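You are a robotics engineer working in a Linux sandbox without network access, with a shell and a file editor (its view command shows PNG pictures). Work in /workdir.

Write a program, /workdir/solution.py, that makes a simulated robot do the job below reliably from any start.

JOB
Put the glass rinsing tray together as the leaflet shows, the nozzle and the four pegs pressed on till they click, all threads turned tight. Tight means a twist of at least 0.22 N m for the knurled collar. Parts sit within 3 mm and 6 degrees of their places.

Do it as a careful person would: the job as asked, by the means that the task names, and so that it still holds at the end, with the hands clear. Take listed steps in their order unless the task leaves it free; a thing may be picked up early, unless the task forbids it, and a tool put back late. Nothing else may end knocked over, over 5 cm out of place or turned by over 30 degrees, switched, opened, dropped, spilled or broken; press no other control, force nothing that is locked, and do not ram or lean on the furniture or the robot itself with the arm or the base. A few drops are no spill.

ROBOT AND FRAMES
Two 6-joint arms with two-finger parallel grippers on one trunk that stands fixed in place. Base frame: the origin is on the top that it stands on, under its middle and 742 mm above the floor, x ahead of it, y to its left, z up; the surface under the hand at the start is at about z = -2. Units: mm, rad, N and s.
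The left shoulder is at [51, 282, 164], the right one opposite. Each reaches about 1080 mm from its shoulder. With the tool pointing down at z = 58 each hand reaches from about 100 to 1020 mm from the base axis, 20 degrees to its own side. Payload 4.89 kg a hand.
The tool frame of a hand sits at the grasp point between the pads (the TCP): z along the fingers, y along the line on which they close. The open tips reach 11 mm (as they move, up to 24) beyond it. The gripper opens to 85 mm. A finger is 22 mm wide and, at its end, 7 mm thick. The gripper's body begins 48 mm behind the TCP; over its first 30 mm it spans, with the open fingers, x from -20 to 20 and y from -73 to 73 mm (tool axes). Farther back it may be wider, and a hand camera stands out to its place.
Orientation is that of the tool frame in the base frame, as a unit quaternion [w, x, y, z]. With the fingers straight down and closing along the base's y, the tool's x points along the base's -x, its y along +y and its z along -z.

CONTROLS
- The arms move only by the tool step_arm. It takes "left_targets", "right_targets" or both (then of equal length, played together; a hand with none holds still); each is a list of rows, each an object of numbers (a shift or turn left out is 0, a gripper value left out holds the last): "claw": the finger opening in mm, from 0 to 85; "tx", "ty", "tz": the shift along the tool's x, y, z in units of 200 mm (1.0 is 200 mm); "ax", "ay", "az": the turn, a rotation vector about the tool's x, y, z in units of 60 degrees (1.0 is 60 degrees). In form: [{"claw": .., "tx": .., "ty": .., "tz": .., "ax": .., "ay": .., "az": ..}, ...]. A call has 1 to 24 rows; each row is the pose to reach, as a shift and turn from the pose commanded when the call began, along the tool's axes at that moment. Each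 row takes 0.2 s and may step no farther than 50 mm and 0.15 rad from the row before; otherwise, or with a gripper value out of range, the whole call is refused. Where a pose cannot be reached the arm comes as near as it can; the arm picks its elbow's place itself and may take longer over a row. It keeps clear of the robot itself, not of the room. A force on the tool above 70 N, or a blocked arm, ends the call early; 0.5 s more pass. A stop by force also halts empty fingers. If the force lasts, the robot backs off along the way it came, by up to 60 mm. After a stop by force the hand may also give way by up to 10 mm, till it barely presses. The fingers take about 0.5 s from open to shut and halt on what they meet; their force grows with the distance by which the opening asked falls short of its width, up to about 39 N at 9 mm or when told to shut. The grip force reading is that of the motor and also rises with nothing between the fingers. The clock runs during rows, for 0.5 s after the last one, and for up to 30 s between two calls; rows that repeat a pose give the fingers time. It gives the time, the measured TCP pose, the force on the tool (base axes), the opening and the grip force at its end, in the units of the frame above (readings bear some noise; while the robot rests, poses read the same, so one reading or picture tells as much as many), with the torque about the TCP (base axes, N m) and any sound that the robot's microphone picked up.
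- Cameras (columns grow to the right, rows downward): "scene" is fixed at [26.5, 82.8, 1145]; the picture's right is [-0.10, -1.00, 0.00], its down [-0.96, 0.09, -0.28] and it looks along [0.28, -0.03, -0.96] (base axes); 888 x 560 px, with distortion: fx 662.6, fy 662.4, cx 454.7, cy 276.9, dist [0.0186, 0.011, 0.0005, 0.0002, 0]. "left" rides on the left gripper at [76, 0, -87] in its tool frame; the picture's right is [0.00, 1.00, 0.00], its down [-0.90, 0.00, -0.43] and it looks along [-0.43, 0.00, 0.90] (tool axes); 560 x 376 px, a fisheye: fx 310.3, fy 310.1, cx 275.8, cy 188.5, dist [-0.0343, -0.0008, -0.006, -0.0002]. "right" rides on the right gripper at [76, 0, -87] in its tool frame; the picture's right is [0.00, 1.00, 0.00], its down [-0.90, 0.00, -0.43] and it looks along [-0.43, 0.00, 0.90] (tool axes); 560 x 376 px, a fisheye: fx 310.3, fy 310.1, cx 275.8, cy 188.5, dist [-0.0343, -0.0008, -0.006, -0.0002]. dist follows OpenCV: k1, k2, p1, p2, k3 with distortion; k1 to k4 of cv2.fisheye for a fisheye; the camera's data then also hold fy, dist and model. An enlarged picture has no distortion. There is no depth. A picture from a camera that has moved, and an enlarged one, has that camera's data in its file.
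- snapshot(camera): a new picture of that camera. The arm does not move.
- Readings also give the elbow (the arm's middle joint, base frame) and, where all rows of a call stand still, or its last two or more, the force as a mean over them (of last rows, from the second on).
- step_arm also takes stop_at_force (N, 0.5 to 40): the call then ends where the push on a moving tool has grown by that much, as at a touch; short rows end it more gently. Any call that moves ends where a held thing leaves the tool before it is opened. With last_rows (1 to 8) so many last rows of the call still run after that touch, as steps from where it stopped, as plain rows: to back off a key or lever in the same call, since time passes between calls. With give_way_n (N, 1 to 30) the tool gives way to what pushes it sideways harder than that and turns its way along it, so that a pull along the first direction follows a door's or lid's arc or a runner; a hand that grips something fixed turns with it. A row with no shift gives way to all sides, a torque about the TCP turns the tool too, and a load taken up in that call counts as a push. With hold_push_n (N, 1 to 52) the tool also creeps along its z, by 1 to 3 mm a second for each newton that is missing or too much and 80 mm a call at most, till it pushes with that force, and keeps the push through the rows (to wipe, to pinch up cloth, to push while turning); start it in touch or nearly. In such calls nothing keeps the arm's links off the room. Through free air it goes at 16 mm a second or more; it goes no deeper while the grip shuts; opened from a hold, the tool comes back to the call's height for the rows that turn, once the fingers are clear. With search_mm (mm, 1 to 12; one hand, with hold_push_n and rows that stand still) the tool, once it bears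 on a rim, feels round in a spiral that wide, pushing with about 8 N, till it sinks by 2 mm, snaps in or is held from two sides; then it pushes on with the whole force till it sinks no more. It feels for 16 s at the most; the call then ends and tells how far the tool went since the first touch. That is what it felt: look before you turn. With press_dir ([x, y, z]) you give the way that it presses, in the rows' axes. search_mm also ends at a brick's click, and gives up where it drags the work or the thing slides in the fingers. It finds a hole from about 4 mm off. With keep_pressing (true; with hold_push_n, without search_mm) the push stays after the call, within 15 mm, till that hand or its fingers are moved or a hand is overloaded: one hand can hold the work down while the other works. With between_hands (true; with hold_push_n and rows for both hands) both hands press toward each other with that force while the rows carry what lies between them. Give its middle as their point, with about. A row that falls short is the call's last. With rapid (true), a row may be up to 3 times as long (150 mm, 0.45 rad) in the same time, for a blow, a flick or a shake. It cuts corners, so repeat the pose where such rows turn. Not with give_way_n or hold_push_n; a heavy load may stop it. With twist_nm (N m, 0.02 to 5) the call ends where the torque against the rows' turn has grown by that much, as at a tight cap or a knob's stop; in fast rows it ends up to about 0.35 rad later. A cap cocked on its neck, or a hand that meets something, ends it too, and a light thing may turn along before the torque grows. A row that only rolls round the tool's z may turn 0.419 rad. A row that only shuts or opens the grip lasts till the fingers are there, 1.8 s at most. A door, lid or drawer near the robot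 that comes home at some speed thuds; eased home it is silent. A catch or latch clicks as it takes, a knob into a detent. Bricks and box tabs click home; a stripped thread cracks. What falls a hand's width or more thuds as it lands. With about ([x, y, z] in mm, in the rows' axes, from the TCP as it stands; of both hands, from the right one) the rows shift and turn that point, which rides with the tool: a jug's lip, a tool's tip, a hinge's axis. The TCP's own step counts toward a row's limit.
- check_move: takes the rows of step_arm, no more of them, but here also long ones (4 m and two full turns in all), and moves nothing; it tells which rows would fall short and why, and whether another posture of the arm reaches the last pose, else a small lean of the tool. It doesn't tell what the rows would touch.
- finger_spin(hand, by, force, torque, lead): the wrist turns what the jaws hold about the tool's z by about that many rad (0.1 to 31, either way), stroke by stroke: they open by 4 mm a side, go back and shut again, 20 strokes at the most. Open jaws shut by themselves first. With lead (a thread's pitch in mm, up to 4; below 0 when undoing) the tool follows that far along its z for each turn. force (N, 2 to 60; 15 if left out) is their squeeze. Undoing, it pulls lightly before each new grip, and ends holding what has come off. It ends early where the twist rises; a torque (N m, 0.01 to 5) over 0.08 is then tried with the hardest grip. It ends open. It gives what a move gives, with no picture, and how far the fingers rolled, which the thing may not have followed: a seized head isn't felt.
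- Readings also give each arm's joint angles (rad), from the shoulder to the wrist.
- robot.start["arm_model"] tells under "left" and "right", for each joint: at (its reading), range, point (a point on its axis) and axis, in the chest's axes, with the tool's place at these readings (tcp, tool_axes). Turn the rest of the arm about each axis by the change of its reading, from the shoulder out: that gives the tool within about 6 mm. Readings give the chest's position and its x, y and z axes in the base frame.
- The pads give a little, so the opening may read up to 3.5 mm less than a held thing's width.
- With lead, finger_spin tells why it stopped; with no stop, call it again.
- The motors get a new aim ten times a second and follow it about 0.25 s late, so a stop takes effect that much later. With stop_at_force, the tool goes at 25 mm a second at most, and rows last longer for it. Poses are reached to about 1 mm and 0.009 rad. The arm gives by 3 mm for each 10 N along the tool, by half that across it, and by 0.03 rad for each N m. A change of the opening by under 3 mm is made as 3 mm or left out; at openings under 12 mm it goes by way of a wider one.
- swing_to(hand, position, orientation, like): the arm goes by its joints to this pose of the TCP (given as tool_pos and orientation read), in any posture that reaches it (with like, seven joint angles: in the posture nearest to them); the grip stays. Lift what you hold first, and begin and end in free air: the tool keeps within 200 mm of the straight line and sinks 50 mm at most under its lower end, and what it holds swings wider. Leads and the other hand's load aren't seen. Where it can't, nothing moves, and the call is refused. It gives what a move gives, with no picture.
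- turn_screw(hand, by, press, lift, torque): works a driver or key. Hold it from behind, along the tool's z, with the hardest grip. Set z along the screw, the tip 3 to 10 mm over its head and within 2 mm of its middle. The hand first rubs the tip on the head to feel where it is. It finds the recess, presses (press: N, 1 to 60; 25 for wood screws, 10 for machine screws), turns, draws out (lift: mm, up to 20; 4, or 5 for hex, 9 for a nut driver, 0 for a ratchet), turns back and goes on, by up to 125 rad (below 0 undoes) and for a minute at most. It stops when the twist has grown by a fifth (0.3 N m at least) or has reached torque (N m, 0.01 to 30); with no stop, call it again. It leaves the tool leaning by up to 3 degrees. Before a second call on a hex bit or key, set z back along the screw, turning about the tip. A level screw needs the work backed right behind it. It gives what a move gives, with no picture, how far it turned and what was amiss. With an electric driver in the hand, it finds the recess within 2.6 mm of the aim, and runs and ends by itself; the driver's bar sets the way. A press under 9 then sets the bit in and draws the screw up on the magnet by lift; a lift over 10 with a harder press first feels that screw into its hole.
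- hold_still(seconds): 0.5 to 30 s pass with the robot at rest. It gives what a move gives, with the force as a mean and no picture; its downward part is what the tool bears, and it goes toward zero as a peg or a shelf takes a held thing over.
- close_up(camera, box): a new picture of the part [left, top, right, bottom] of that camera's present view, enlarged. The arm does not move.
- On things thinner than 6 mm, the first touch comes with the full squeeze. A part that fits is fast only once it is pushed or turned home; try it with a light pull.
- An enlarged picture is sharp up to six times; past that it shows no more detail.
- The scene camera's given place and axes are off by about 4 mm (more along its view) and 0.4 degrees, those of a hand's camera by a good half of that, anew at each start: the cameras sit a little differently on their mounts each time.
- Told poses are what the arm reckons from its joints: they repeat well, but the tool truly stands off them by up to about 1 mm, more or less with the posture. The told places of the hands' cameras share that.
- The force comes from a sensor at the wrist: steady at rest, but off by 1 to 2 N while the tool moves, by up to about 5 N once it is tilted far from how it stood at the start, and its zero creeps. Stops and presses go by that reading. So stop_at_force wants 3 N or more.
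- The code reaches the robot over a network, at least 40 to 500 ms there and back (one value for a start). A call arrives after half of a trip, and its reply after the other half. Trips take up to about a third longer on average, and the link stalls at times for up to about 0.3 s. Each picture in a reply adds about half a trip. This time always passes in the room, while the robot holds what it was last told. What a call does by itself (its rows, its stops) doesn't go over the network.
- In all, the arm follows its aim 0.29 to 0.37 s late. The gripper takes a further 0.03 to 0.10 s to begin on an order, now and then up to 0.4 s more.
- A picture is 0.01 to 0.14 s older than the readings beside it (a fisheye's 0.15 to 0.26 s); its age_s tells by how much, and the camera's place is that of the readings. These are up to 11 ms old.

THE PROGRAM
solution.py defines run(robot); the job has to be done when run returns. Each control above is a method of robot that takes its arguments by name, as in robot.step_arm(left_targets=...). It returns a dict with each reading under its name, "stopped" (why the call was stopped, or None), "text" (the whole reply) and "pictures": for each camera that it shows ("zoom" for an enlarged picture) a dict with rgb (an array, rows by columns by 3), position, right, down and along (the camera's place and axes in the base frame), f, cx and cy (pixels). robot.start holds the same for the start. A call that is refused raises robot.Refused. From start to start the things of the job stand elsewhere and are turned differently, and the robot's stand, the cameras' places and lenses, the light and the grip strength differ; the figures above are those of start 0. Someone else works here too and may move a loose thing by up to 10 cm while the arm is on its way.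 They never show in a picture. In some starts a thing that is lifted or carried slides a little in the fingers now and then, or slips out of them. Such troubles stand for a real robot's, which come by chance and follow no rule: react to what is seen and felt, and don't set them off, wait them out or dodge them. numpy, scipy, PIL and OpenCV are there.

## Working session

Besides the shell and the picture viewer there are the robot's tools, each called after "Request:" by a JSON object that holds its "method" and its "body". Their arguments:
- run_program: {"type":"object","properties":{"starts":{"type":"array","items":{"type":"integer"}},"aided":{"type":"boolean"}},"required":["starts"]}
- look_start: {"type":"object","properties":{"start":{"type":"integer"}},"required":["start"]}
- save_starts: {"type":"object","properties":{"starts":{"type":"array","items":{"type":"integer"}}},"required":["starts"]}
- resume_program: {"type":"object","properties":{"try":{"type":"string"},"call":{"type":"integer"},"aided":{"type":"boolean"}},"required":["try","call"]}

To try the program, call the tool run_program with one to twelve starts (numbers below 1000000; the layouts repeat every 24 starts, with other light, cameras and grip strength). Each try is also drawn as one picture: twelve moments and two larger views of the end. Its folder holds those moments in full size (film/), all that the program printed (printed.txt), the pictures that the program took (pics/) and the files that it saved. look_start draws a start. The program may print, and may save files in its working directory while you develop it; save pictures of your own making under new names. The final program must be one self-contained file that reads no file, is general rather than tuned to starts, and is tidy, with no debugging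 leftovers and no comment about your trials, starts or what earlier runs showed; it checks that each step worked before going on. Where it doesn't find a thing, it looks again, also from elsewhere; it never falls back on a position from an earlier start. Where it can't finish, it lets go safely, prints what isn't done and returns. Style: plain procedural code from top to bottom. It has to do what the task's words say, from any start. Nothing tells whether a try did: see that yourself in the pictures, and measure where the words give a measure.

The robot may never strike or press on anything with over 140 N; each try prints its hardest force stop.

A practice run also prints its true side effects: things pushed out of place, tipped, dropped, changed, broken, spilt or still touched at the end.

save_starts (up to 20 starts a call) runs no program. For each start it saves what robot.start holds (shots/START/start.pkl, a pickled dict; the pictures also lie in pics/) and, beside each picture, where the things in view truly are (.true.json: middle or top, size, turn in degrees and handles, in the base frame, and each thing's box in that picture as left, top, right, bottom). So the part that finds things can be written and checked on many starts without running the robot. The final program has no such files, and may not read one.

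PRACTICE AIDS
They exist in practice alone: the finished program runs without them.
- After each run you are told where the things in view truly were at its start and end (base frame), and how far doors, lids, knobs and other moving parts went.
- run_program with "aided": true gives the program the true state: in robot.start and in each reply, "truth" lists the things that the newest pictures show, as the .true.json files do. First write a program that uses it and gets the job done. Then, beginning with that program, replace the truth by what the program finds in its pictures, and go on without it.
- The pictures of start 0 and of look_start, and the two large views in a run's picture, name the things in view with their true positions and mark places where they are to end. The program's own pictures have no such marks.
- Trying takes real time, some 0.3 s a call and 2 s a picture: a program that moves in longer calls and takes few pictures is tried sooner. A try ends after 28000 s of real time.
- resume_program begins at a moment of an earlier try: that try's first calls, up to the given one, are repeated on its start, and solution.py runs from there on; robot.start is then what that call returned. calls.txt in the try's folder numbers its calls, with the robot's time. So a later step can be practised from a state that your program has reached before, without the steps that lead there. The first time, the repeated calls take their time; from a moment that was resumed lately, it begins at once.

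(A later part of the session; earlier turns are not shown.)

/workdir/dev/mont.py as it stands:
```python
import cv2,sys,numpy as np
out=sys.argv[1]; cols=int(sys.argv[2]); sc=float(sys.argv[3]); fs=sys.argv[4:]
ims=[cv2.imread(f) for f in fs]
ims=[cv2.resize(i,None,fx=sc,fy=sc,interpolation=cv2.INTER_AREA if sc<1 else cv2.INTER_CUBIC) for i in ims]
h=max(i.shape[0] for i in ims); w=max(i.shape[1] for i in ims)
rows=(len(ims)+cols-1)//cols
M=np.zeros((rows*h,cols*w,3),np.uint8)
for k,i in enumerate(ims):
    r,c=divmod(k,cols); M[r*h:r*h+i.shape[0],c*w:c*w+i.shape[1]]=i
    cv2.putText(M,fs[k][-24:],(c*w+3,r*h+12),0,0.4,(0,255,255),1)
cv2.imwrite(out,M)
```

View /workdir/v/m0.png

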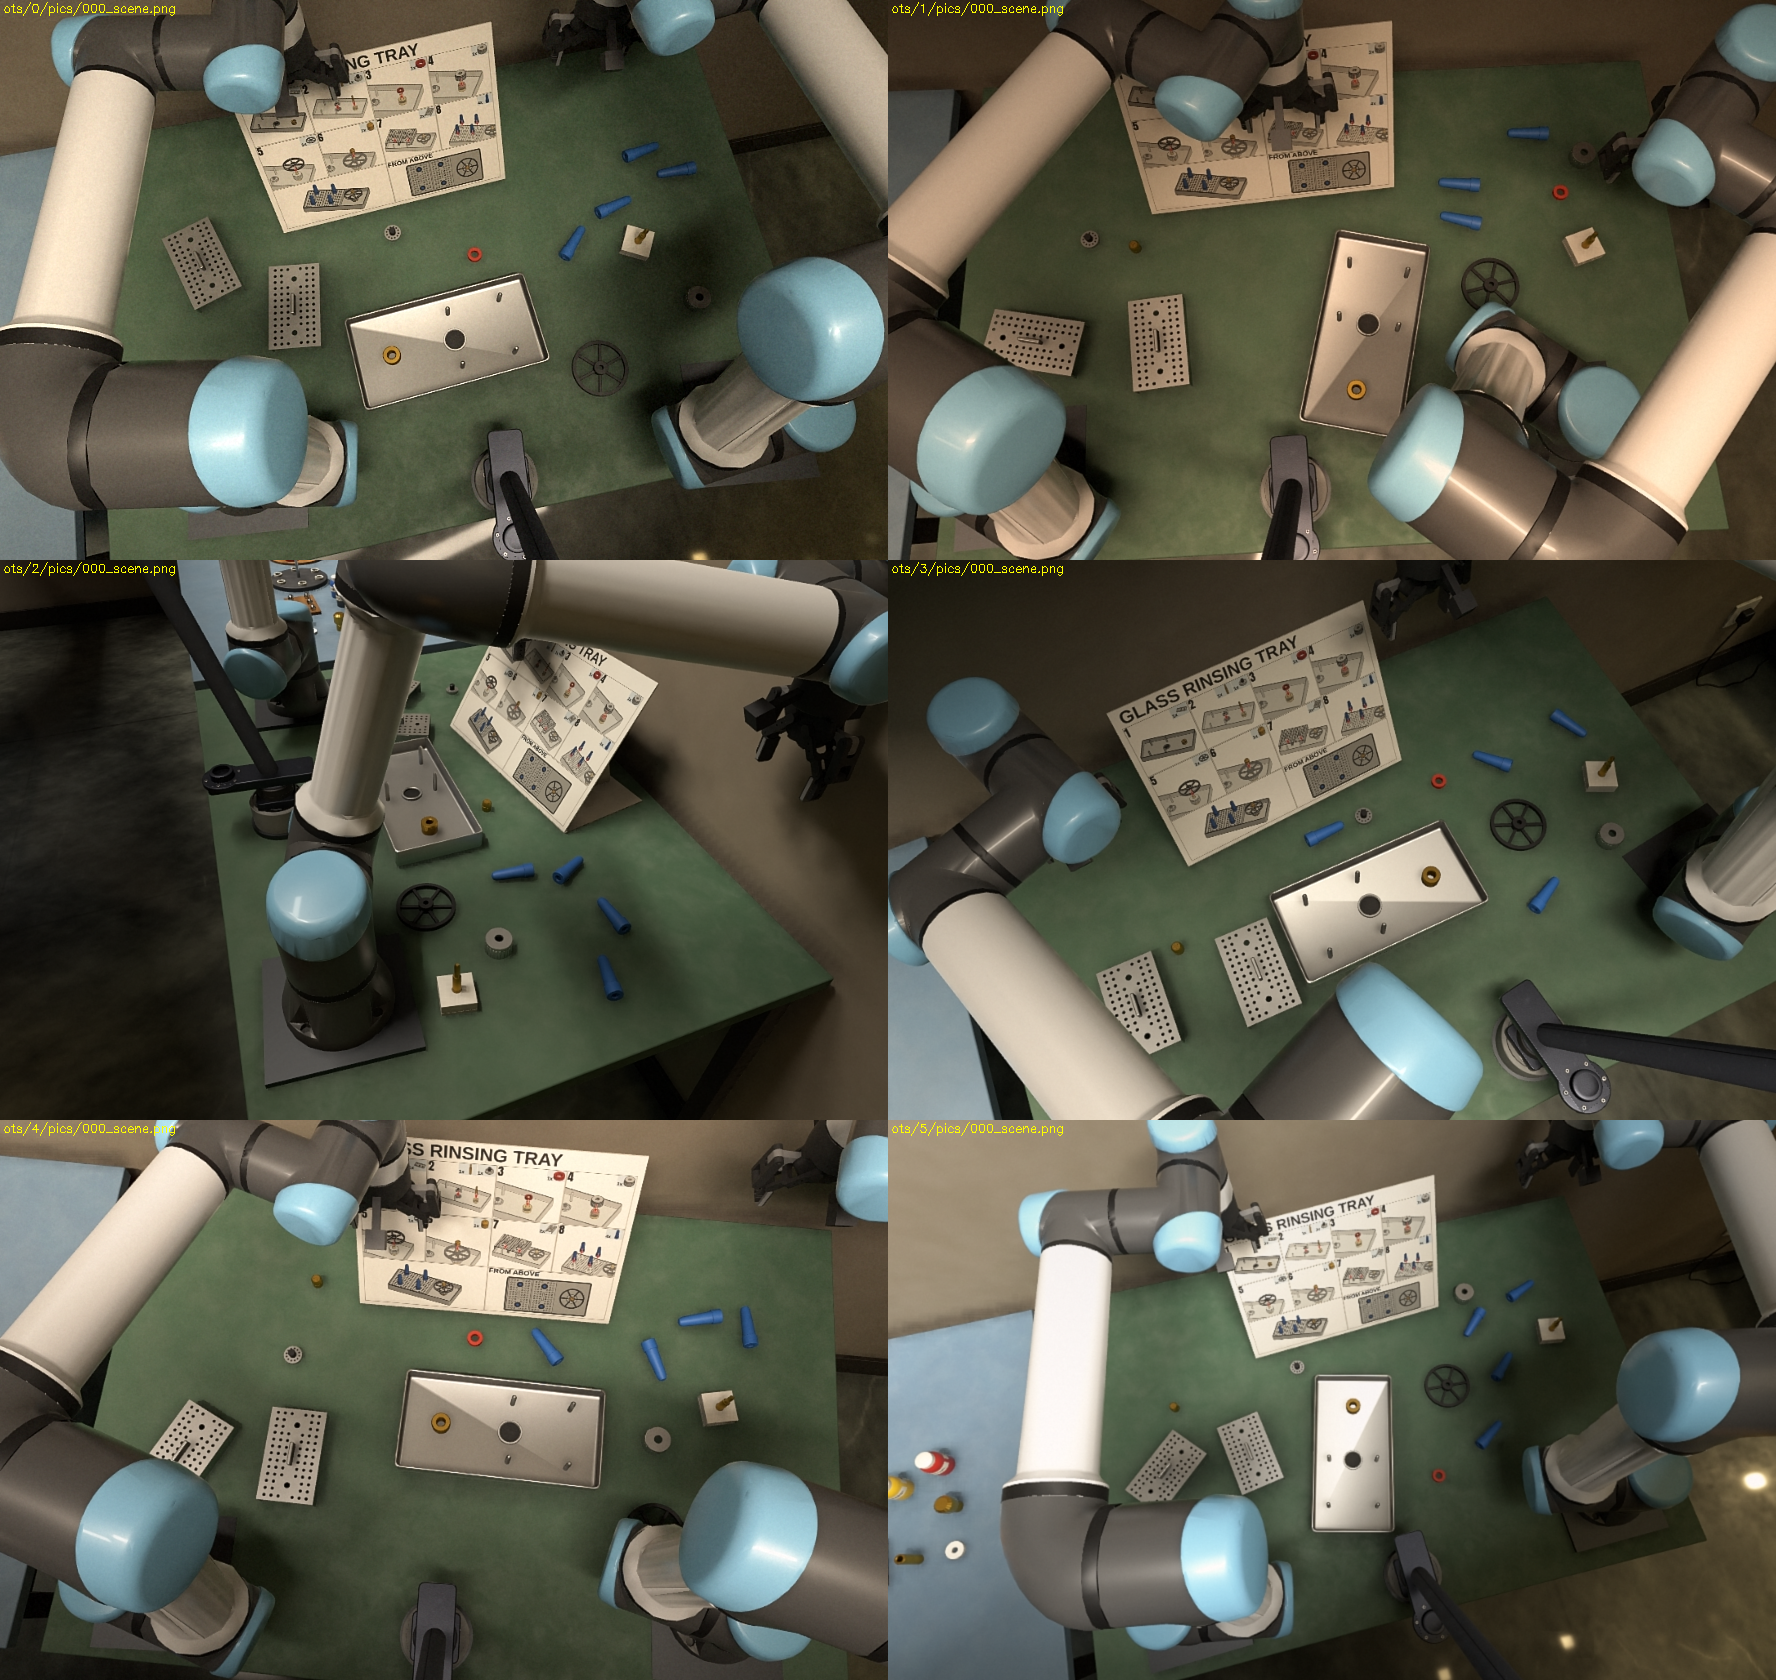

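View /workdir/v/m1.png

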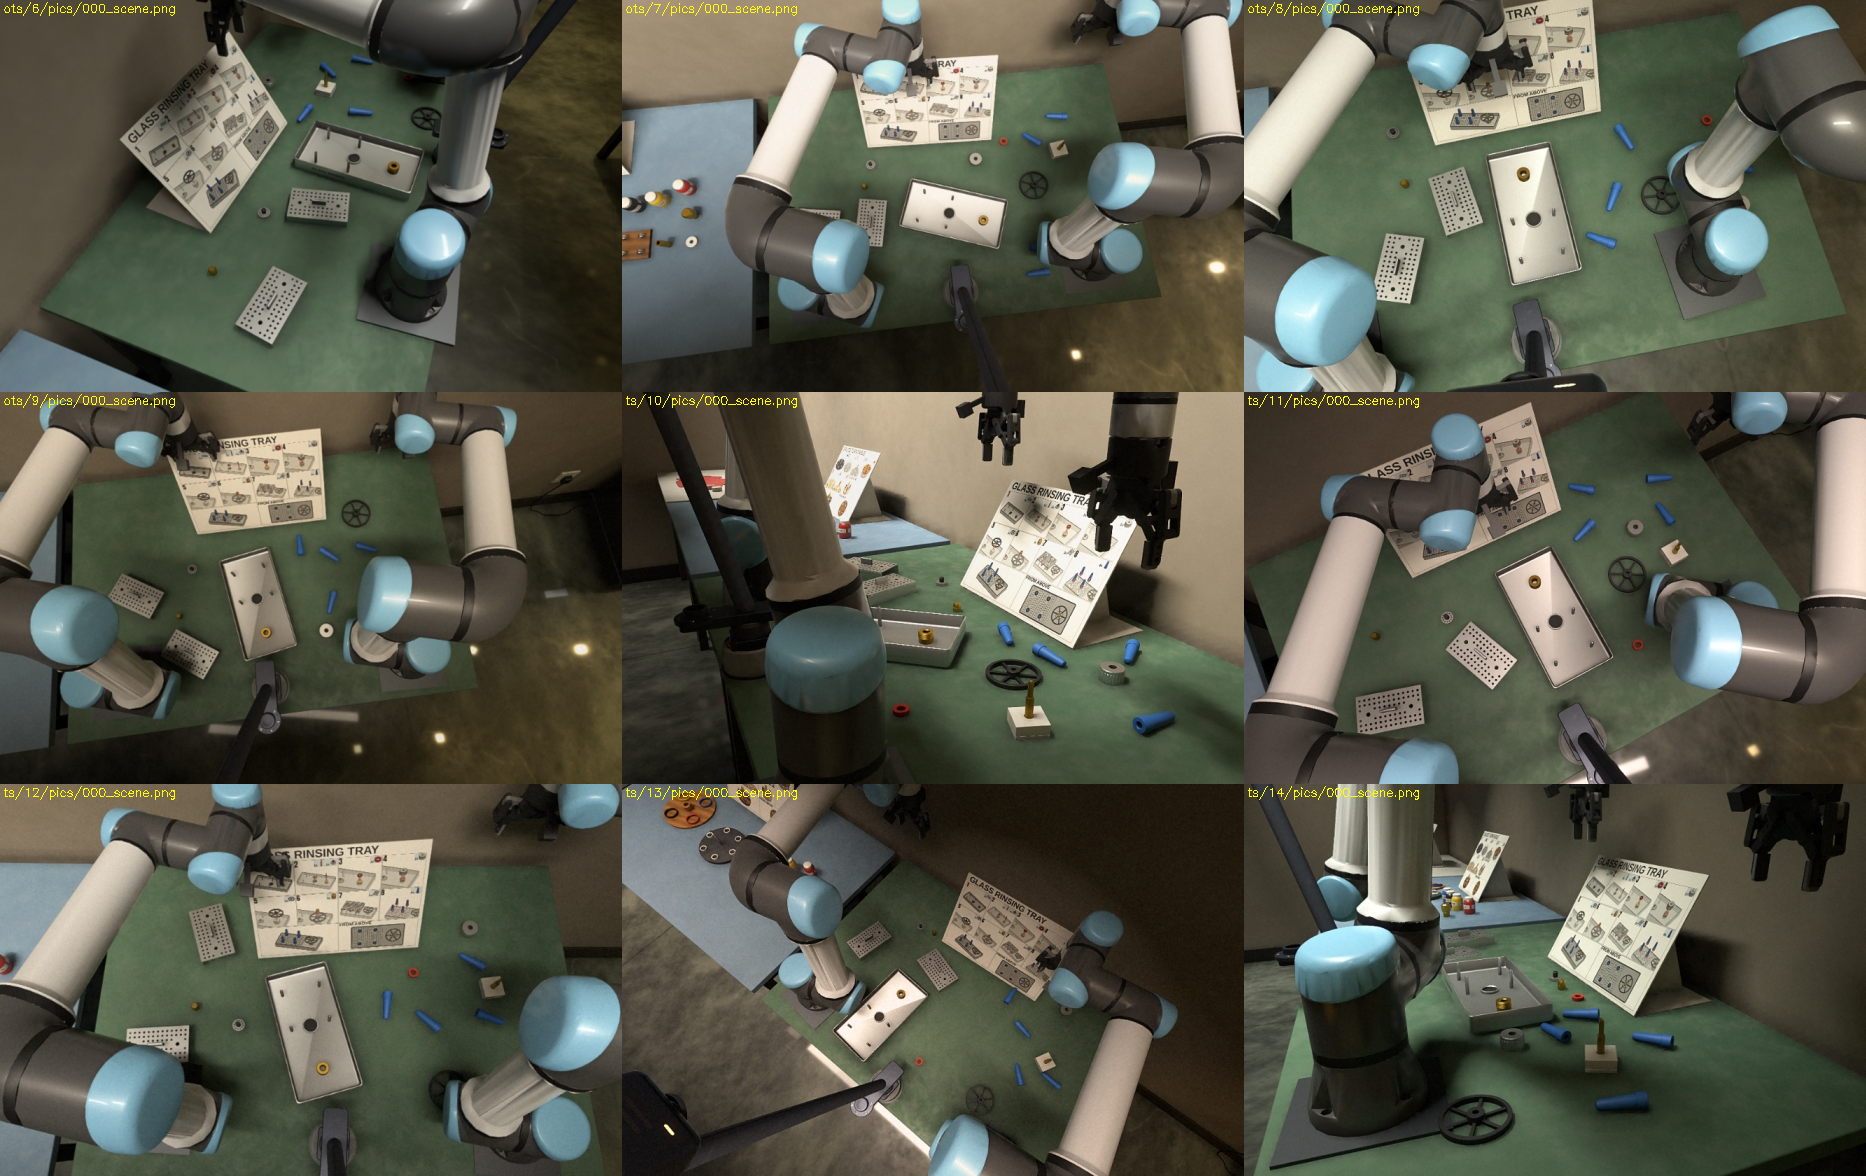

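View /workdir/v/m2.png

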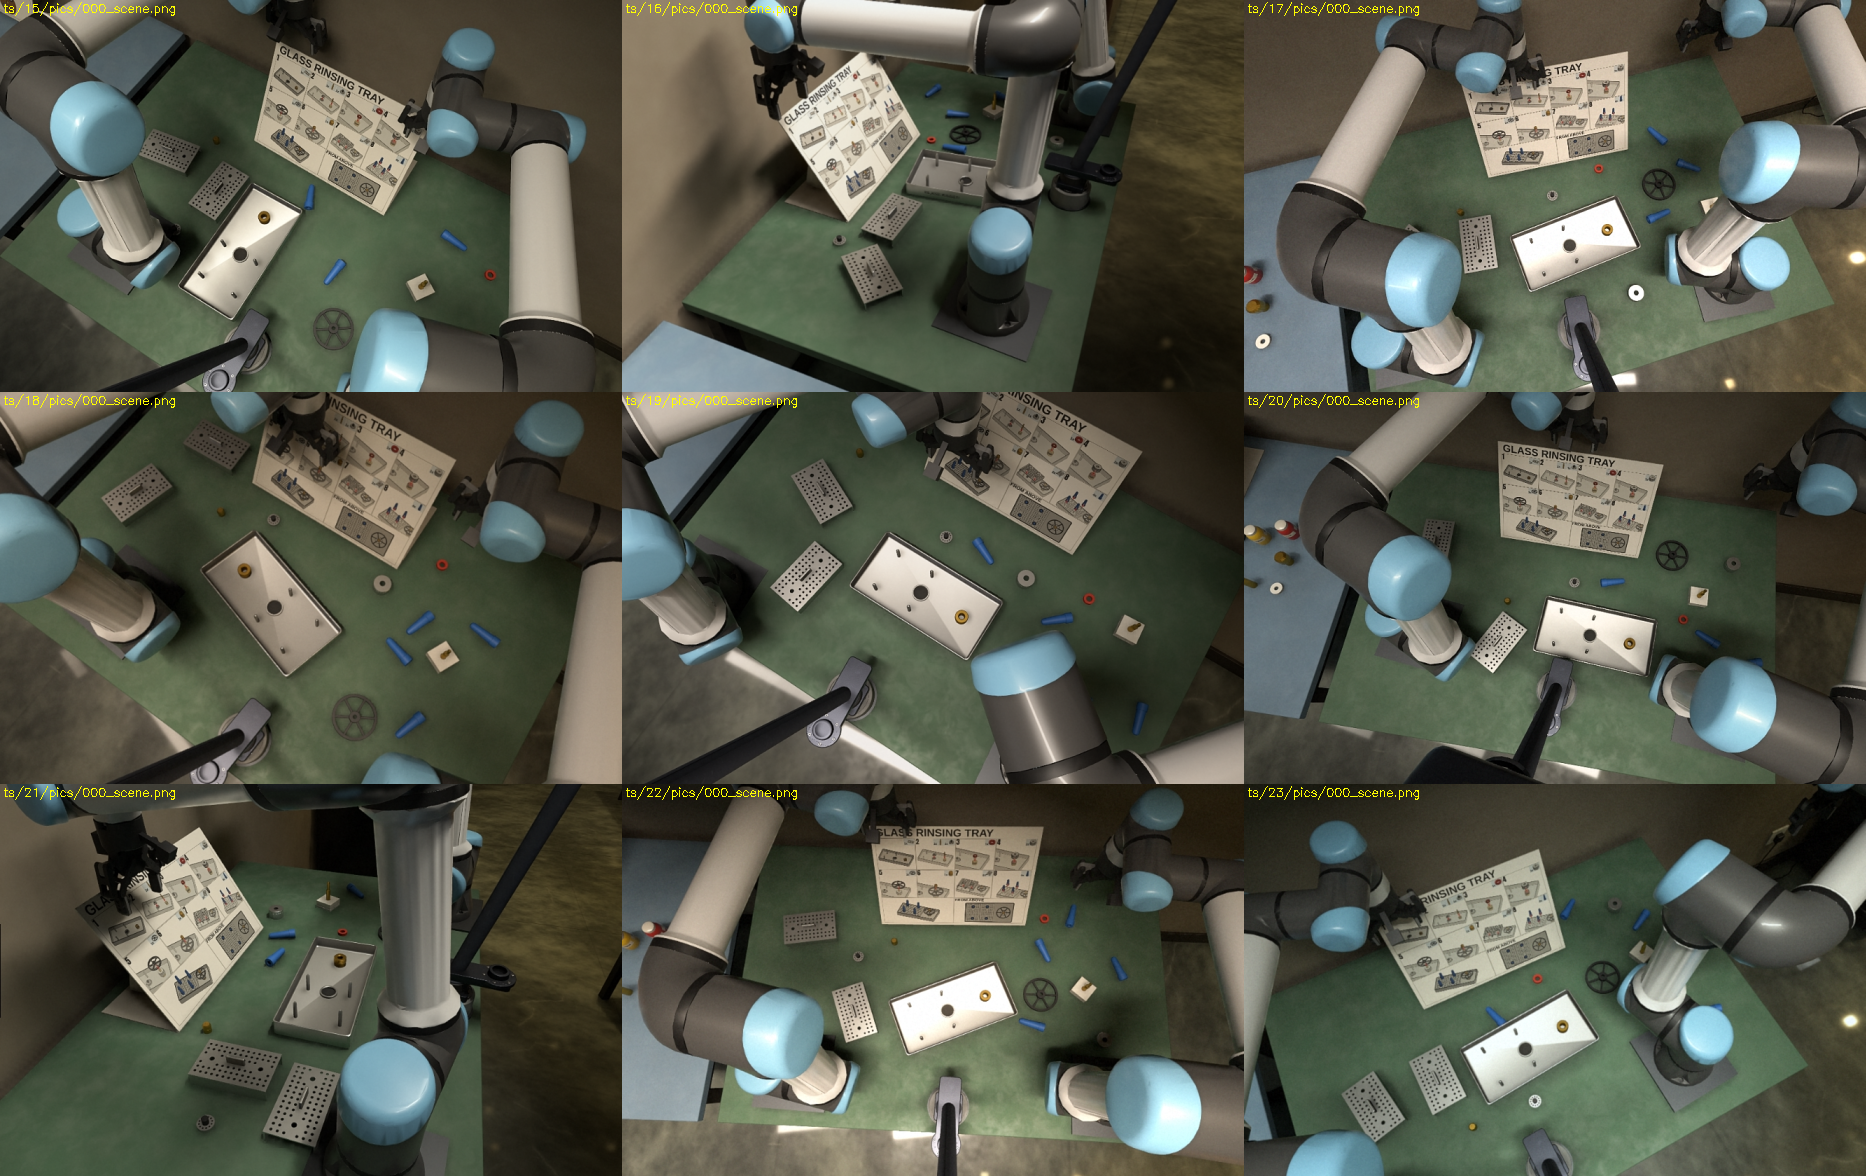

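```bash
cd /workdir; cat > solution.py <<'E'
import numpy as np, cv2
def run(robot):
    print([a for a in dir(robot) if not a.startswith('_')])
    boxes=[[350,50,610,210],[350,70,480,130],[475,70,605,130],[355,115,480,170],[475,115,600,170],[365,155,480,205],[470,155,585,205]]
    for i,b in enumerate(boxes):
        r=robot.close_up(camera='scene',box=b)
        p=r['pictures']['zoom']
        print(r['text'][:300],{k:(v if k!='rgb' else v.shape) for k,v in p.items()})
        cv2.imwrite(f'leaf{i}.png',p['rgb'][:,:,::-1])
E
```

```text
(no output)
```

Request:
{"method": "run_program", "body": {"starts": [22], "aided": true}}

```text
start 22: the program ran to its end; ended at 5 s after 7 calls; force stops 0; side effects: none; picture: runs/003_start22/film.png
truly, at the start (base frame, mm): rinser pan middle [258.0, 8.0, 21.0], turned -65.0 degrees; drain strainer middle [389.0, 289.0, 4.0], turned 79.0 degrees; valve stem middle [341.0, -351.0, 36.0], turned -126.0 degrees; red seal middle [547.0, -241.0, -2.0], turned 25.0 degrees; black rinser star middle [319.0, -235.0, 1.0], turned -88.0 degrees; drip grid middle [226.0, 275.0, 17.0], turned -67.0 degrees; drip grid middle [460.0, 436.0, 17.0], turned 12.0 degrees; knurled collar middle [204.0, -404.0, 6.0], turned 90.0 degrees; spray nozzle middle [441.0, 190.0, 4.0], turned 161.0 degrees; blue glass peg middle [233.0, -211.0, 4.0], turned 166.0 degrees; blue glass peg middle [412.0, -450.0, 4.0], turned 113.0 degrees; blue glass peg middle [446.0, -240.0, 4.0], turned -61.0 degrees; blue glass peg middle [563.0, -319.0, 4.0], turned 77.0 degrees; leaflet middle [604.0, 31.0, 126.0], turned -86.0 degrees; stem holder middle [341.0, -351.0, 5.0], turned -126.0 degrees
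truly, at the end (base frame, mm): rinser pan middle [258.0, 8.0, 21.0], turned -65.0 degrees; drain strainer middle [389.0, 289.0, 4.0], turned 79.0 degrees; valve stem middle [341.0, -351.0, 36.0], turned -126.0 degrees; red seal middle [547.0, -241.0, -2.0], turned 25.0 degrees; black rinser star middle [319.0, -235.0, 1.0], turned -88.0 degrees; drip grid middle [226.0, 275.0, 17.0], turned -67.0 degrees; drip grid middle [460.0, 436.0, 17.0], turned 12.0 degrees; knurled collar middle [204.0, -404.0, 6.0], turned 90.0 degrees; spray nozzle middle [441.0, 190.0, 4.0], turned 161.0 degrees; blue glass peg middle [233.0, -211.0, 4.0], turned 166.0 degrees; blue glass peg middle [412.0, -450.0, 4.0], turned 113.0 degrees; blue glass peg middle [446.0, -240.0, 4.0], turned -61.0 degrees; blue glass peg middle [563.0, -319.0, 4.0], turned 77.0 degrees; leaflet middle [604.0, 31.0, 126.0], turned -86.0 degrees; stem holder middle [341.0, -351.0, 5.0], turned -126.0 degrees
['Refused', 'start']
3.42 times; it has an f, cx and cy of its own {'position': array([  60.4,   14.6, 1137.9]), 'right': array([ 0.0822, -0.9966,  0.    ]), 'down': array([-0.9667, -0.0797, -0.2432]), 'along': array([ 0.2424,  0.02  , -0.97  ]), 'f': 2021.5, 'cx': 357.7, 'cy': 782.5, 'age_s': 0.115, 'rgb': (562, 888, 3)}
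6.84 times; it has an f, cx and cy of its own {'position': array([  60.4,   14.6, 1137.9]), 'right': array([ 0.0822, -0.9966,  0.    ]), 'down': array([-0.9667, -0.0797, -0.2432]), 'along': array([ 0.2424,  0.02  , -0.97  ]), 'f': 4042.9, 'cx': 714.9, 'cy': 1489.5, 'age_s': 0.101, 'rgb': (562, 888, 3)}
6.85 times; it has an f, cx and cy of its own {'position': array([  60.4,   14.6, 1137.9]), 'right': array([ 0.0822, -0.9966,  0.    ]), 'down': array([-0.9667, -0.0797, -0.2432]), 'along': array([ 0.2424,  0.02  , -0.97  ]), 'f': 4048.0, 'cx': -139.0, 'cy': 1490.4, 'age_s': 0.127, 'rgb': (562, 888, 3)}
7.11 times; it has an f, cx and cy of its own {'position': array([  60.4,   14.6, 1137.9]), 'right': array([ 0.0822, -0.9966,  0.    ]), 'down': array([-0.9667, -0.0797, -0.2432]), 'along': array([ 0.2424,  0.02  , -0.97  ]), 'f': 4202.4, 'cx': 708.1, 'cy': 1236.2, 'age_s': 0.126, 'rgb': (562, 888, 3)}
7.12 times; it has an f, cx and cy of its own {'position': array([  60.4,   14.6, 1137.9]), 'right': array([ 0.0822, -0.9966,  0.    ]), 'down': array([-0.9667, -0.0797, -0.2432]), 'along': array([ 0.2424,  0.02  , -0.97  ]), 'f': 4207.9, 'cx': -144.5, 'cy': 1237.1, 'age_s': 0.112, 'rgb': (562, 888, 3)}
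7.73 times; it has an f, cx and cy of its own {'position': array([  60.4,   14.6, 1137.9]), 'right': array([ 0.0822, -0.9966,  0.    ]), 'down': array([-0.9667, -0.0797, -0.2432]), 'along': array([ 0.2424,  0.02  , -0.97  ]), 'f': 4565.7, 'cx': 692.6, 'cy': 1029.5, 'age_s': 0.128, 'rgb': (562, 888, 3)}
7.73 times; it has an f, cx and cy of its own {'position': array([  60.4,   14.6, 1137.9]), 'right': array([ 0.0822, -0.9966,  0.    ]), 'down': array([-0.9667, -0.0797, -0.2432]), 'along': array([ 0.2424,  0.02  , -0.97  ]), 'f': 4568.9, 'cx': -118.1, 'cy': 1030.0, 'age_s': 0.128, 'rgb': (562, 888, 3)}
```

```bash
cd /workdir; ls -R runs/003_start22 | head -60; python3 dev/mont.py v/a.png 2 1 runs/003_start22/leaf[1-6].png
```

```text
runs/003_start22:
calls.txt
film
film.png
leaf0.png
leaf1.png
leaf2.png
leaf3.png
leaf4.png
leaf5.png
leaf6.png
pics
printed.txt
solution.py

runs/003_start22/film:
00_0s.png
01_0s.png
02_0s.png
03_0s.png
04_0s.png
05_0s.png
06_5s.png
07_5s.png
08_5s.png
09_5s.png
10_5s.png
11_5s.png

runs/003_start22/pics:
000_left.json
000_left.png
000_right.json
000_right.png
000_scene.json
000_scene.png
001_zoom.json
001_zoom.png
002_zoom.json
002_zoom.png
003_zoom.json
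003_zoom.png
004_zoom.json
004_zoom.png
005_zoom.json
005_zoom.png
006_zoom.json
006_zoom.png
007_zoom.json
007_zoom.png
```

View /workdir/v/a.png

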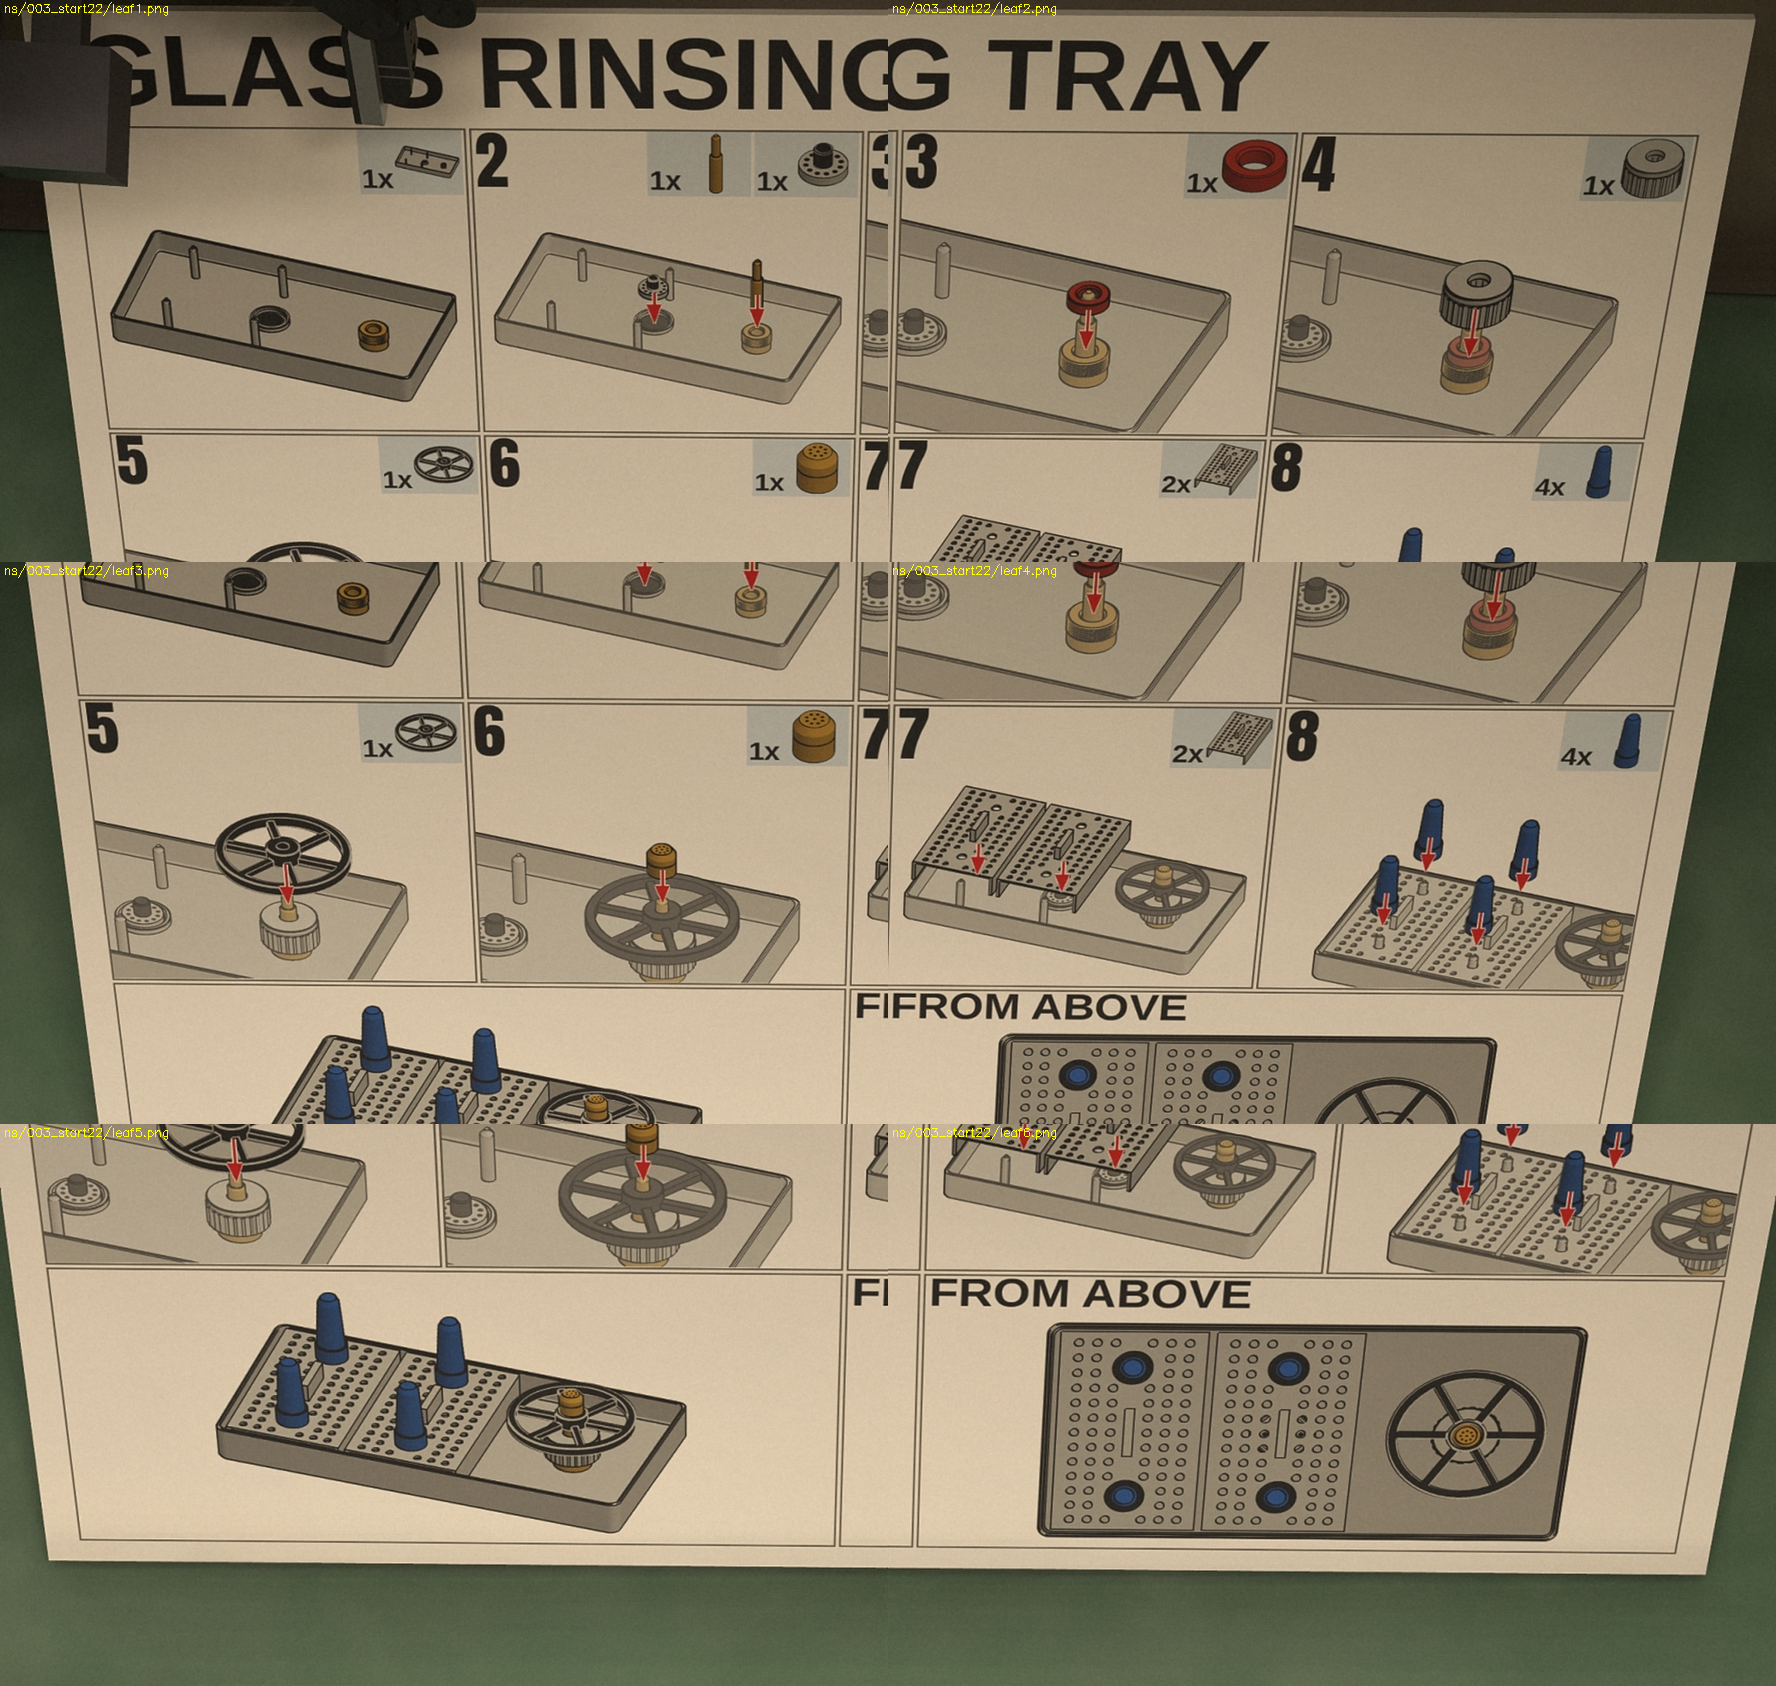

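```bash
cd /workdir; cat > dev/base0.py <<'E'
import numpy as np, cv2, time, pickle
from scipy.spatial.transform import Rotation as Rot
S={}
def pose(h):
    q=S['r'][h+'_orientation']
    return np.array(S['r'][h+'_tool_pos'],float),Rot.from_quat([q[1],q[2],q[3],q[0]]).as_matrix()
def down(yaw,tilt=0):
    return Rot.from_euler('z',yaw,degrees=True).as_matrix()@np.diag([-1.,1,-1])@Rot.from_euler('y',tilt,degrees=True).as_matrix()
def move(robot,h,p,R=None,claw=None,step=45,**kw):
    for it in range(4):
        p0,R0=pose(h)
        if R is None: R=R0
        d=R0.T@(np.array(p,float)-p0); w=Rot.from_matrix(R0.T@R).as_rotvec()
        n=int(max(1,np.ceil(np.linalg.norm(d)/step),np.ceil(np.linalg.norm(w)/0.14)))
        rows=[]
        for i in range(1,min(n,24)+1):
            a=d*i/n/200;b=w*i/n/(np.pi/3)
            r=dict(tx=a[0],ty=a[1],tz=a[2],ax=b[0],ay=b[1],az=b[2])
            if claw is not None:r['claw']=claw
            rows.append(r)
        t=time.time()
        S['r']=robot.step_arm(**{h+'_targets':rows},**kw)
        p1,R1=pose(h)
        print('move',h,np.round(p,1),'n',n,'err',np.round(p1-p,2),np.round(Rot.from_matrix(R.T@R1).as_rotvec(),4),'F',S['r'][h+'_force'],'w',S['r'][h+'_gripper_width'],S['r']['stopped'],'real',round(time.time()-t,2),'clk',S['r']['clock'])
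        if n<=24 or S['r']['stopped']: break
    return S['r']
E
cat dev/base0.py > solution.py; cat >> solution.py <<'E'
def run(robot):
    S['r']=robot.start
    print(robot.start['truth'])
    r=move(robot,'right',[400,-250,250],down(0))
    print(r['text'],r.keys(),r['pictures'].keys())
    def look(h,t,yaw,dist,tilt=0,z=3):
        R=down(yaw,tilt)
        cam=np.array(t)-R@np.array([-0.43,0,0.903])*dist
        p=cam-R@np.array([76,0,-87])
        move(robot,h,p,R)
        t0=time.time()
        r=robot.snapshot(camera=h)
        t1=time.time()
        r=robot.close_up(camera=h,box=[280-280/z,188-188/z,280+280/z,188+188/z])
        print('pic times',t1-t0,time.time()-t1,r['text'],r.keys())
    look('right',[258,8,10],90,400,z=1.5)
    look('right',[258+42,8-90,10],90,200,z=5)
    look('right',[258,8,10],90,200,z=3)
    look('right',[319,-235,0],90,200,z=2.5)
    look('right',[341,-351,36],90,230,-25,z=2.5)
    look('right',[547,-241,0],0,200,-20,z=6)
    look('right',[446,-240,4],-61,200,25,z=3)
    look('right',[446,-240,4],29,200,25,z=3)
    move(robot,'right',[350,-350,200],down(0))
    look('right',[204,-404,6],0,200,-20,z=4)
    move(robot,'left',[420,250,330],down(0))
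    look('left',[389,289,4],-90,200,-20,z=6)
    look('left',[441,190,4],-90,200,-20,z=6)
    look('left',[460,436,17],-90,250,-20,z=2)
    look('left',[460,436,17],12,250,25,z=2)
    r=robot.check_move(left_targets=[dict(tx=2,ty=0),dict(tx=-5,ty=0)])
    print(r)
E
```

```text
(no output)
```

Request:
{"method": "run_program", "body": {"starts": [22], "aided": true}}

```text
start 22: the program ran to its end; ended at 61 s after 43 calls; force stops 0; side effects: none; picture: runs/004_start22/film.png
truly, at the start (base frame, mm): rinser pan middle [258.0, 8.0, 21.0], turned -65.0 degrees; drain strainer middle [389.0, 289.0, 4.0], turned 79.0 degrees; valve stem middle [341.0, -351.0, 36.0], turned -126.0 degrees; red seal middle [547.0, -241.0, -2.0], turned 25.0 degrees; black rinser star middle [319.0, -235.0, 1.0], turned -88.0 degrees; drip grid middle [226.0, 275.0, 17.0], turned -67.0 degrees; drip grid middle [460.0, 436.0, 17.0], turned 12.0 degrees; knurled collar middle [204.0, -404.0, 6.0], turned 90.0 degrees; spray nozzle middle [441.0, 190.0, 4.0], turned 161.0 degrees; blue glass peg middle [233.0, -211.0, 4.0], turned 166.0 degrees; blue glass peg middle [412.0, -450.0, 4.0], turned 113.0 degrees; blue glass peg middle [446.0, -240.0, 4.0], turned -61.0 degrees; blue glass peg middle [563.0, -319.0, 4.0], turned 77.0 degrees; leaflet middle [604.0, 31.0, 126.0], turned -86.0 degrees; stem holder middle [341.0, -351.0, 5.0], turned -126.0 degrees
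truly, at the end (base frame, mm): rinser pan middle [258.0, 8.0, 21.0], turned -65.0 degrees; drain strainer middle [389.0, 289.0, 4.0], turned 79.0 degrees; valve stem middle [341.0, -351.0, 36.0], turned -126.0 degrees; red seal middle [547.0, -241.0, -2.0], turned 25.0 degrees; black rinser star middle [319.0, -235.0, 1.0], turned -88.0 degrees; drip grid middle [226.0, 275.0, 17.0], turned -67.0 degrees; drip grid middle [460.0, 436.0, 17.0], turned 12.0 degrees; knurled collar middle [204.0, -404.0, 6.0], turned 90.0 degrees; spray nozzle middle [441.0, 190.0, 4.0], turned 161.0 degrees; blue glass peg middle [233.0, -211.0, 4.0], turned 166.0 degrees; blue glass peg middle [412.0, -450.0, 4.0], turned 113.0 degrees; blue glass peg middle [446.0, -240.0, 4.0], turned -61.0 degrees; blue glass peg middle [563.0, -319.0, 4.0], turned 77.0 degrees; stem holder middle [341.0, -351.0, 5.0], turned -126.0 degrees; leaflet middle [604.0, 31.0, 126.0], turned -86.0 degrees
th', 'pictures'])
{'stopped': None, 'text': 'left hand would fall short: row 2 (row 2: joint 3 at its end (1 is at the shoulder); short by 575.0 mm and 0.0 rad; no clear posture reaches the last pose from here)', 'left hand would fall short': 'row 2 (row 2: joint 3 at its end (1 is at the shoulder); short by 575.0 mm and 0.0 rad; no clear posture reaches the last pose from here)', 'truth': [{'name': 'rinser pan', 'centre': [258.0, 8.0, 21.0], 'size': [320.0, 160.0, 55.0], 'yaw': -65.0, 'tilt': 0, 'foot_top_z': [-6.0, 49.0]}, {'name': 'drain strainer', 'centre': [389.0, 289.0, 4.0], 'size': [30.0, 30.0, 21.0], 'yaw': 79.0, 'tilt': 0, 'foot_top_z': [-6.0, 15.0]}, {'name': 'valve stem', 'centre': [341.0, -351.0, 36.0], 'size': [12.0, 12.0, 73.0], 'yaw': -126.0, 'tilt': 0, 'foot_top_z': [0.0, 73.0]}, {'name':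 'red seal', 'centre': [547.0, -241.0, -2.0], 'size': [26.0, 26.0, 9.0], 'yaw': 25.0, 'tilt': 0, 'foot_top_z': [-6.0, 3.0]}, {'name': 'black rinser star', 'centre': [319.0, -235.0, 1.0], 'size': [96.0, 96.0, 14.0], 'yaw': -88.0, 'tilt': 0, 'foot_top_z': [-6.0, 8.0]}, {'name': 'drip grid', 'centre': [226.0, 275.0, 17.0], 'size': [88.0, 148.0, 46.0], 'yaw': -67.0, 'tilt': 0, 'foot_top_z': [-6.0, 40.0]}, {'name': 'drip grid', 'centre': [460.0, 436.0, 17.0], 'size': [88.0, 148.0, 46.0], 'yaw': 12.0, 'tilt': 0, 'foot_top_z': [-6.0, 40.0]}, {'name': 'knurled collar', 'centre': [204.0, -404.0, 6.0], 'size': [42.0, 42.0, 25.0], 'yaw': 90.0, 'tilt': 0, 'foot_top_z': [-6.0, 19.0]}, {'name': 'spray nozzle', 'centre': [441.0, 190.0, 4.0], 'size': [18.0, 18.0, 21.0], 'yaw': 161.0, 'tilt': 0, 'foot_top_z': [-6.0, 15.0]}, {'name': 'blue glass peg', 'centre': [233.0, -211.0, 4.0], 'size': [24.0, 23.0, 71.0], 'yaw': 166.0, 'tilt': 94, 'foot_top_z': [-10.0, 18.0]}, {'name': 'blue glass peg', 'centre': [412.0, -450.0, 4.0], 'size': [24.0, 23.0, 71.0], 'yaw': 113.0, 'tilt': 94, 'foot_top_z': [-10.0, 18.0]}, {'name': 'blue glass peg', 'centre': [446.0, -240.0, 4.0], 'size': [24.0, 23.0, 71.0], 'yaw': -61.0, 'tilt': 94, 'foot_top_z': [-10.0, 18.0]}, {'name': 'blue glass peg', 'centre': [563.0, -319.0, 4.0], 'size': [24.0, 23.0, 71.0], 'yaw': 77.0, 'tilt': 94, 'foot_top_z': [-10.0, 18.0]}, {'name': 'stem holder', 'centre': [341.0, -351.0, 5.0], 'size': [50.0, 50.0, 22.0], 'yaw': -126.0, 'tilt': 0, 'foot_top_z': [-6.0, 16.0]}, {'name': 'leaflet', 'centre': [604.0, 31.0, 126.0], 'size': [420.0, 193.0, 265.0], 'yaw': -86.0, 'tilt': 0, 'foot_top_z': [-6.0, 259.0]}], 'pictures': {}}
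```

```bash
cd /workdir; R=runs/004_start22; cut -c1-260 $R/printed.txt | grep -v '^pic times' | head -60; grep '^pic times' $R/printed.txt | head -3 | cut -c1-300; ls $R/pics | grep png | tr '\n' ' '; head -5 $R/calls.txt | cut -c1-200; python3 dev/mont.py v/a.png 3 1 $R/pics/*zoom.png
```

```text
[{'name': 'rinser pan', 'centre': [258.0, 8.0, 21.0], 'size': [320.0, 160.0, 55.0], 'yaw': -65.0, 'tilt': 0, 'foot_top_z': [-6.0, 49.0]}, {'name': 'drain strainer', 'centre': [389.0, 289.0, 4.0], 'size': [30.0, 30.0, 21.0], 'yaw': 79.0, 'tilt': 0, 'foot_top_z'
move right [ 400 -250  250] n 4 err [-0.1 -0.1 -0.3] [ 0.    -0.002  0.002] F [-0.3, -0.1, 0.4] w 85.1 None real 1.27 clk 1.8
clock: 1.8
left_tool_pos: [598.4, 193.1, 314.9]
left_orientation: [0.001, 0.001, 1.0, 0.0]
left_force: [0.1, 0.3, -0.3]
left_torque: [-0.03, 0.02, -0.01]
left_gripper_width: 85.1
left_finger_force: 0.2
left_joint angles: [0.168, 0.183, 0.0, 1.452, 1.635, 1.571, 0.166]
left_elbow: [135.1, 400.0, 581.8]
right_tool_pos: [399.9, -250.1, 249.7]
right_orientation: [0.001, 0.001, 1.0, 0.0]
right_force: [-0.3, -0.1, 0.4]
right_torque: [0.03, -0.03, 0.01]
right_gripper_width: 85.1
right_finger_force: 0.0
right_joint angles: [0.103, -0.309, 0.0, 2.077, 1.772, 1.571, 0.105]
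right_elbow: [-68.9, -426.0, 568.9]
right joints allow a turn about the tool's z of: [2.967, -3.142]
chest position: [-0.0, 0.2, 164.0]
chest axes: [[1.0, -0.0001, 0.0], [0.0001, 1.0, 0.0], [0.0, 0.0, 1.0]] dict_keys(['stopped', 'text', 'clock', 'left_tool_pos', 'left_orientation', 'left_force', 'left_torque', 'left_gripper_width', 'left_finger_force', 'left_joint angles', 'left_elbow', 'right
move right [258.  -88.  284.2] n 12 err [-0.4  0.3  0.5] [ 0.      0.0057 -0.0028] F [-0.1, 0.5, -0.3] w 85.1 None real 2.18 clk 5.2
move right [300.  -92.  103.6] n 5 err [-0.6  0.2  0. ] [-0.0028 -0.0028 -0.    ] F [-0.4, 0.1, 0.5] w 85.1 None real 1.44 clk 8.8
move right [258.   -2.  103.6] n 3 err [-0.2  0.6 -0.4] [ 0.  0. -0.] F [-0.6, -0.2, -0.2] w 85.1 None real 1.02 clk 11.8
move right [ 319.  -245.    93.6] n 6 err [ 0.2 -0.4  0. ] [-0.0014 -0.0099 -0.    ] F [-0.6, 0.7, 0.1] w 85.1 None real 1.63 clk 15.6
move right [ 341.  -422.8  135.7] n 5 err [-0.6   0.06  1.4 ] [ 0.0055  0.006  -0.0012] F [0.4, 0.5, -0.4] w 85.1 None real 1.47 clk 19.0
move right [ 505.6 -241.    84.5] n 12 err [ 1.11  0.7  -0.74] [ 0.0059 -0.0006 -0.001 ] F [-0.6, 0.2, -0.3] w 85.1 None real 2.39 clk 23.9
move right [ 460.8 -266.7   93.1] n 10 err [-0.28 -0.63  0.14] [ 0.0017  0.0072 -0.0003] F [0.4, 0.5, -0.4] w 85.1 None real 2.01 clk 28.4
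move right [ 472.7 -225.2   93.1] n 12 err [-0.37 -0.48 -0.16] [ 0.0044 -0.002  -0.0002] F [-0.3, -0.7, 0.0] w 85.1 None real 2.63 clk 33.6
move right [ 350 -350  200] n 5 err [-0.2  1.1 -0.8] [-0.002 -0.002  0.004] F [-0.4, 0.2, -0.1] w 85.1 None real 1.62 clk 37.1
move right [ 162.6 -404.    90.5] n 5 err [105.51  30.    61.76] [0.     0.1989 0.    ] F [-0.1, -0.1, -0.2] w 85.1 None real 1.06 clk 39.0
move left [420 250 330] n 5 err [-0.7  0.2  0. ] [ 0.002 -0.002  0.   ] F [1.1, -0.4, -0.1] w 85.1 None real 1.79 clk 42.7
move left [389.  330.4  88.5] n 12 err [-0.3  -0.31  0.56] [ 0.0067  0.0009 -0.0026] F [1.3, -1.2, -0.4] w 85.1 None real 2.17 clk 46.2
move left [441.  231.4  88.5] n 3 err [ 0.2  -0.21  0.26] [-0.0002  0.0078 -0.0014] F [0.4, -0.2, -0.5] w 85.1 None real 1.11 clk 49.5
move left [460.  513.1 136.6] n 7 err [-0.7   0.54 -2.11] [-0.0072 -0.0047 -0.0002] F [0.8, -1.5, -0.1] w 85.1 None real 1.61 clk 53.5
move left [489.4 442.3 156.1] n 14 err [0.27 0.34 0.74] [-0.0002  0.0059  0.0019] F [0.2, 0.4, 0.2] w 85.1 None real 2.33 clk 58.9
{'stopped': None, 'text': 'left hand would fall short: row 2 (row 2: joint 3 at its end (1 is at the shoulder); short by 575.0 mm and 0.0 rad; no clear posture reaches the last pose from here)', 'left hand would fall short': 'row 2 (row 2: joint 3 at its end (
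pic times 1.6113746166229248 1.1977958679199219 1.19 times; it has an f, cx and cy of its own dict_keys(['stopped', 'text', '1.19 times; it has an f, cx and cy of its own', 'truth', 'pictures'])
pic times 1.11354660987854 1.1482644081115723 4.91 times; it has an f, cx and cy of its own dict_keys(['stopped', 'text', '4.91 times; it has an f, cx and cy of its own', 'truth', 'pictures'])
pic times 1.4049930572509766 1.166433572769165 2.85 times; it has an f, cx and cy of its own dict_keys(['stopped', 'text', '2.85 times; it has an f, cx and cy of its own', 'truth', 'pictures'])
000_left.png 000_right.png 000_scene.png 004_right.png 005_zoom.png 007_right.png 008_zoom.png 011_right.png 012_zoom.png 014_right.png 015_zoom.png 018_right.png 019_zoom.png 021_right.png 023_zoom.png 025_right.png 026_zoom.png 029_right.png 030_zoom.png 034_right.png 035_zoom.png 040_left.png 041_zoom.png 043_left.png 044_zoom.png 047_left.png 048_zoom.png 051_left.png 052_zoom.png 1 1.8 s step_arm
2 5.2 s step_arm
3 5.7 s snapshot
4 6.4 s close_up
5 8.8 s step_arm
```

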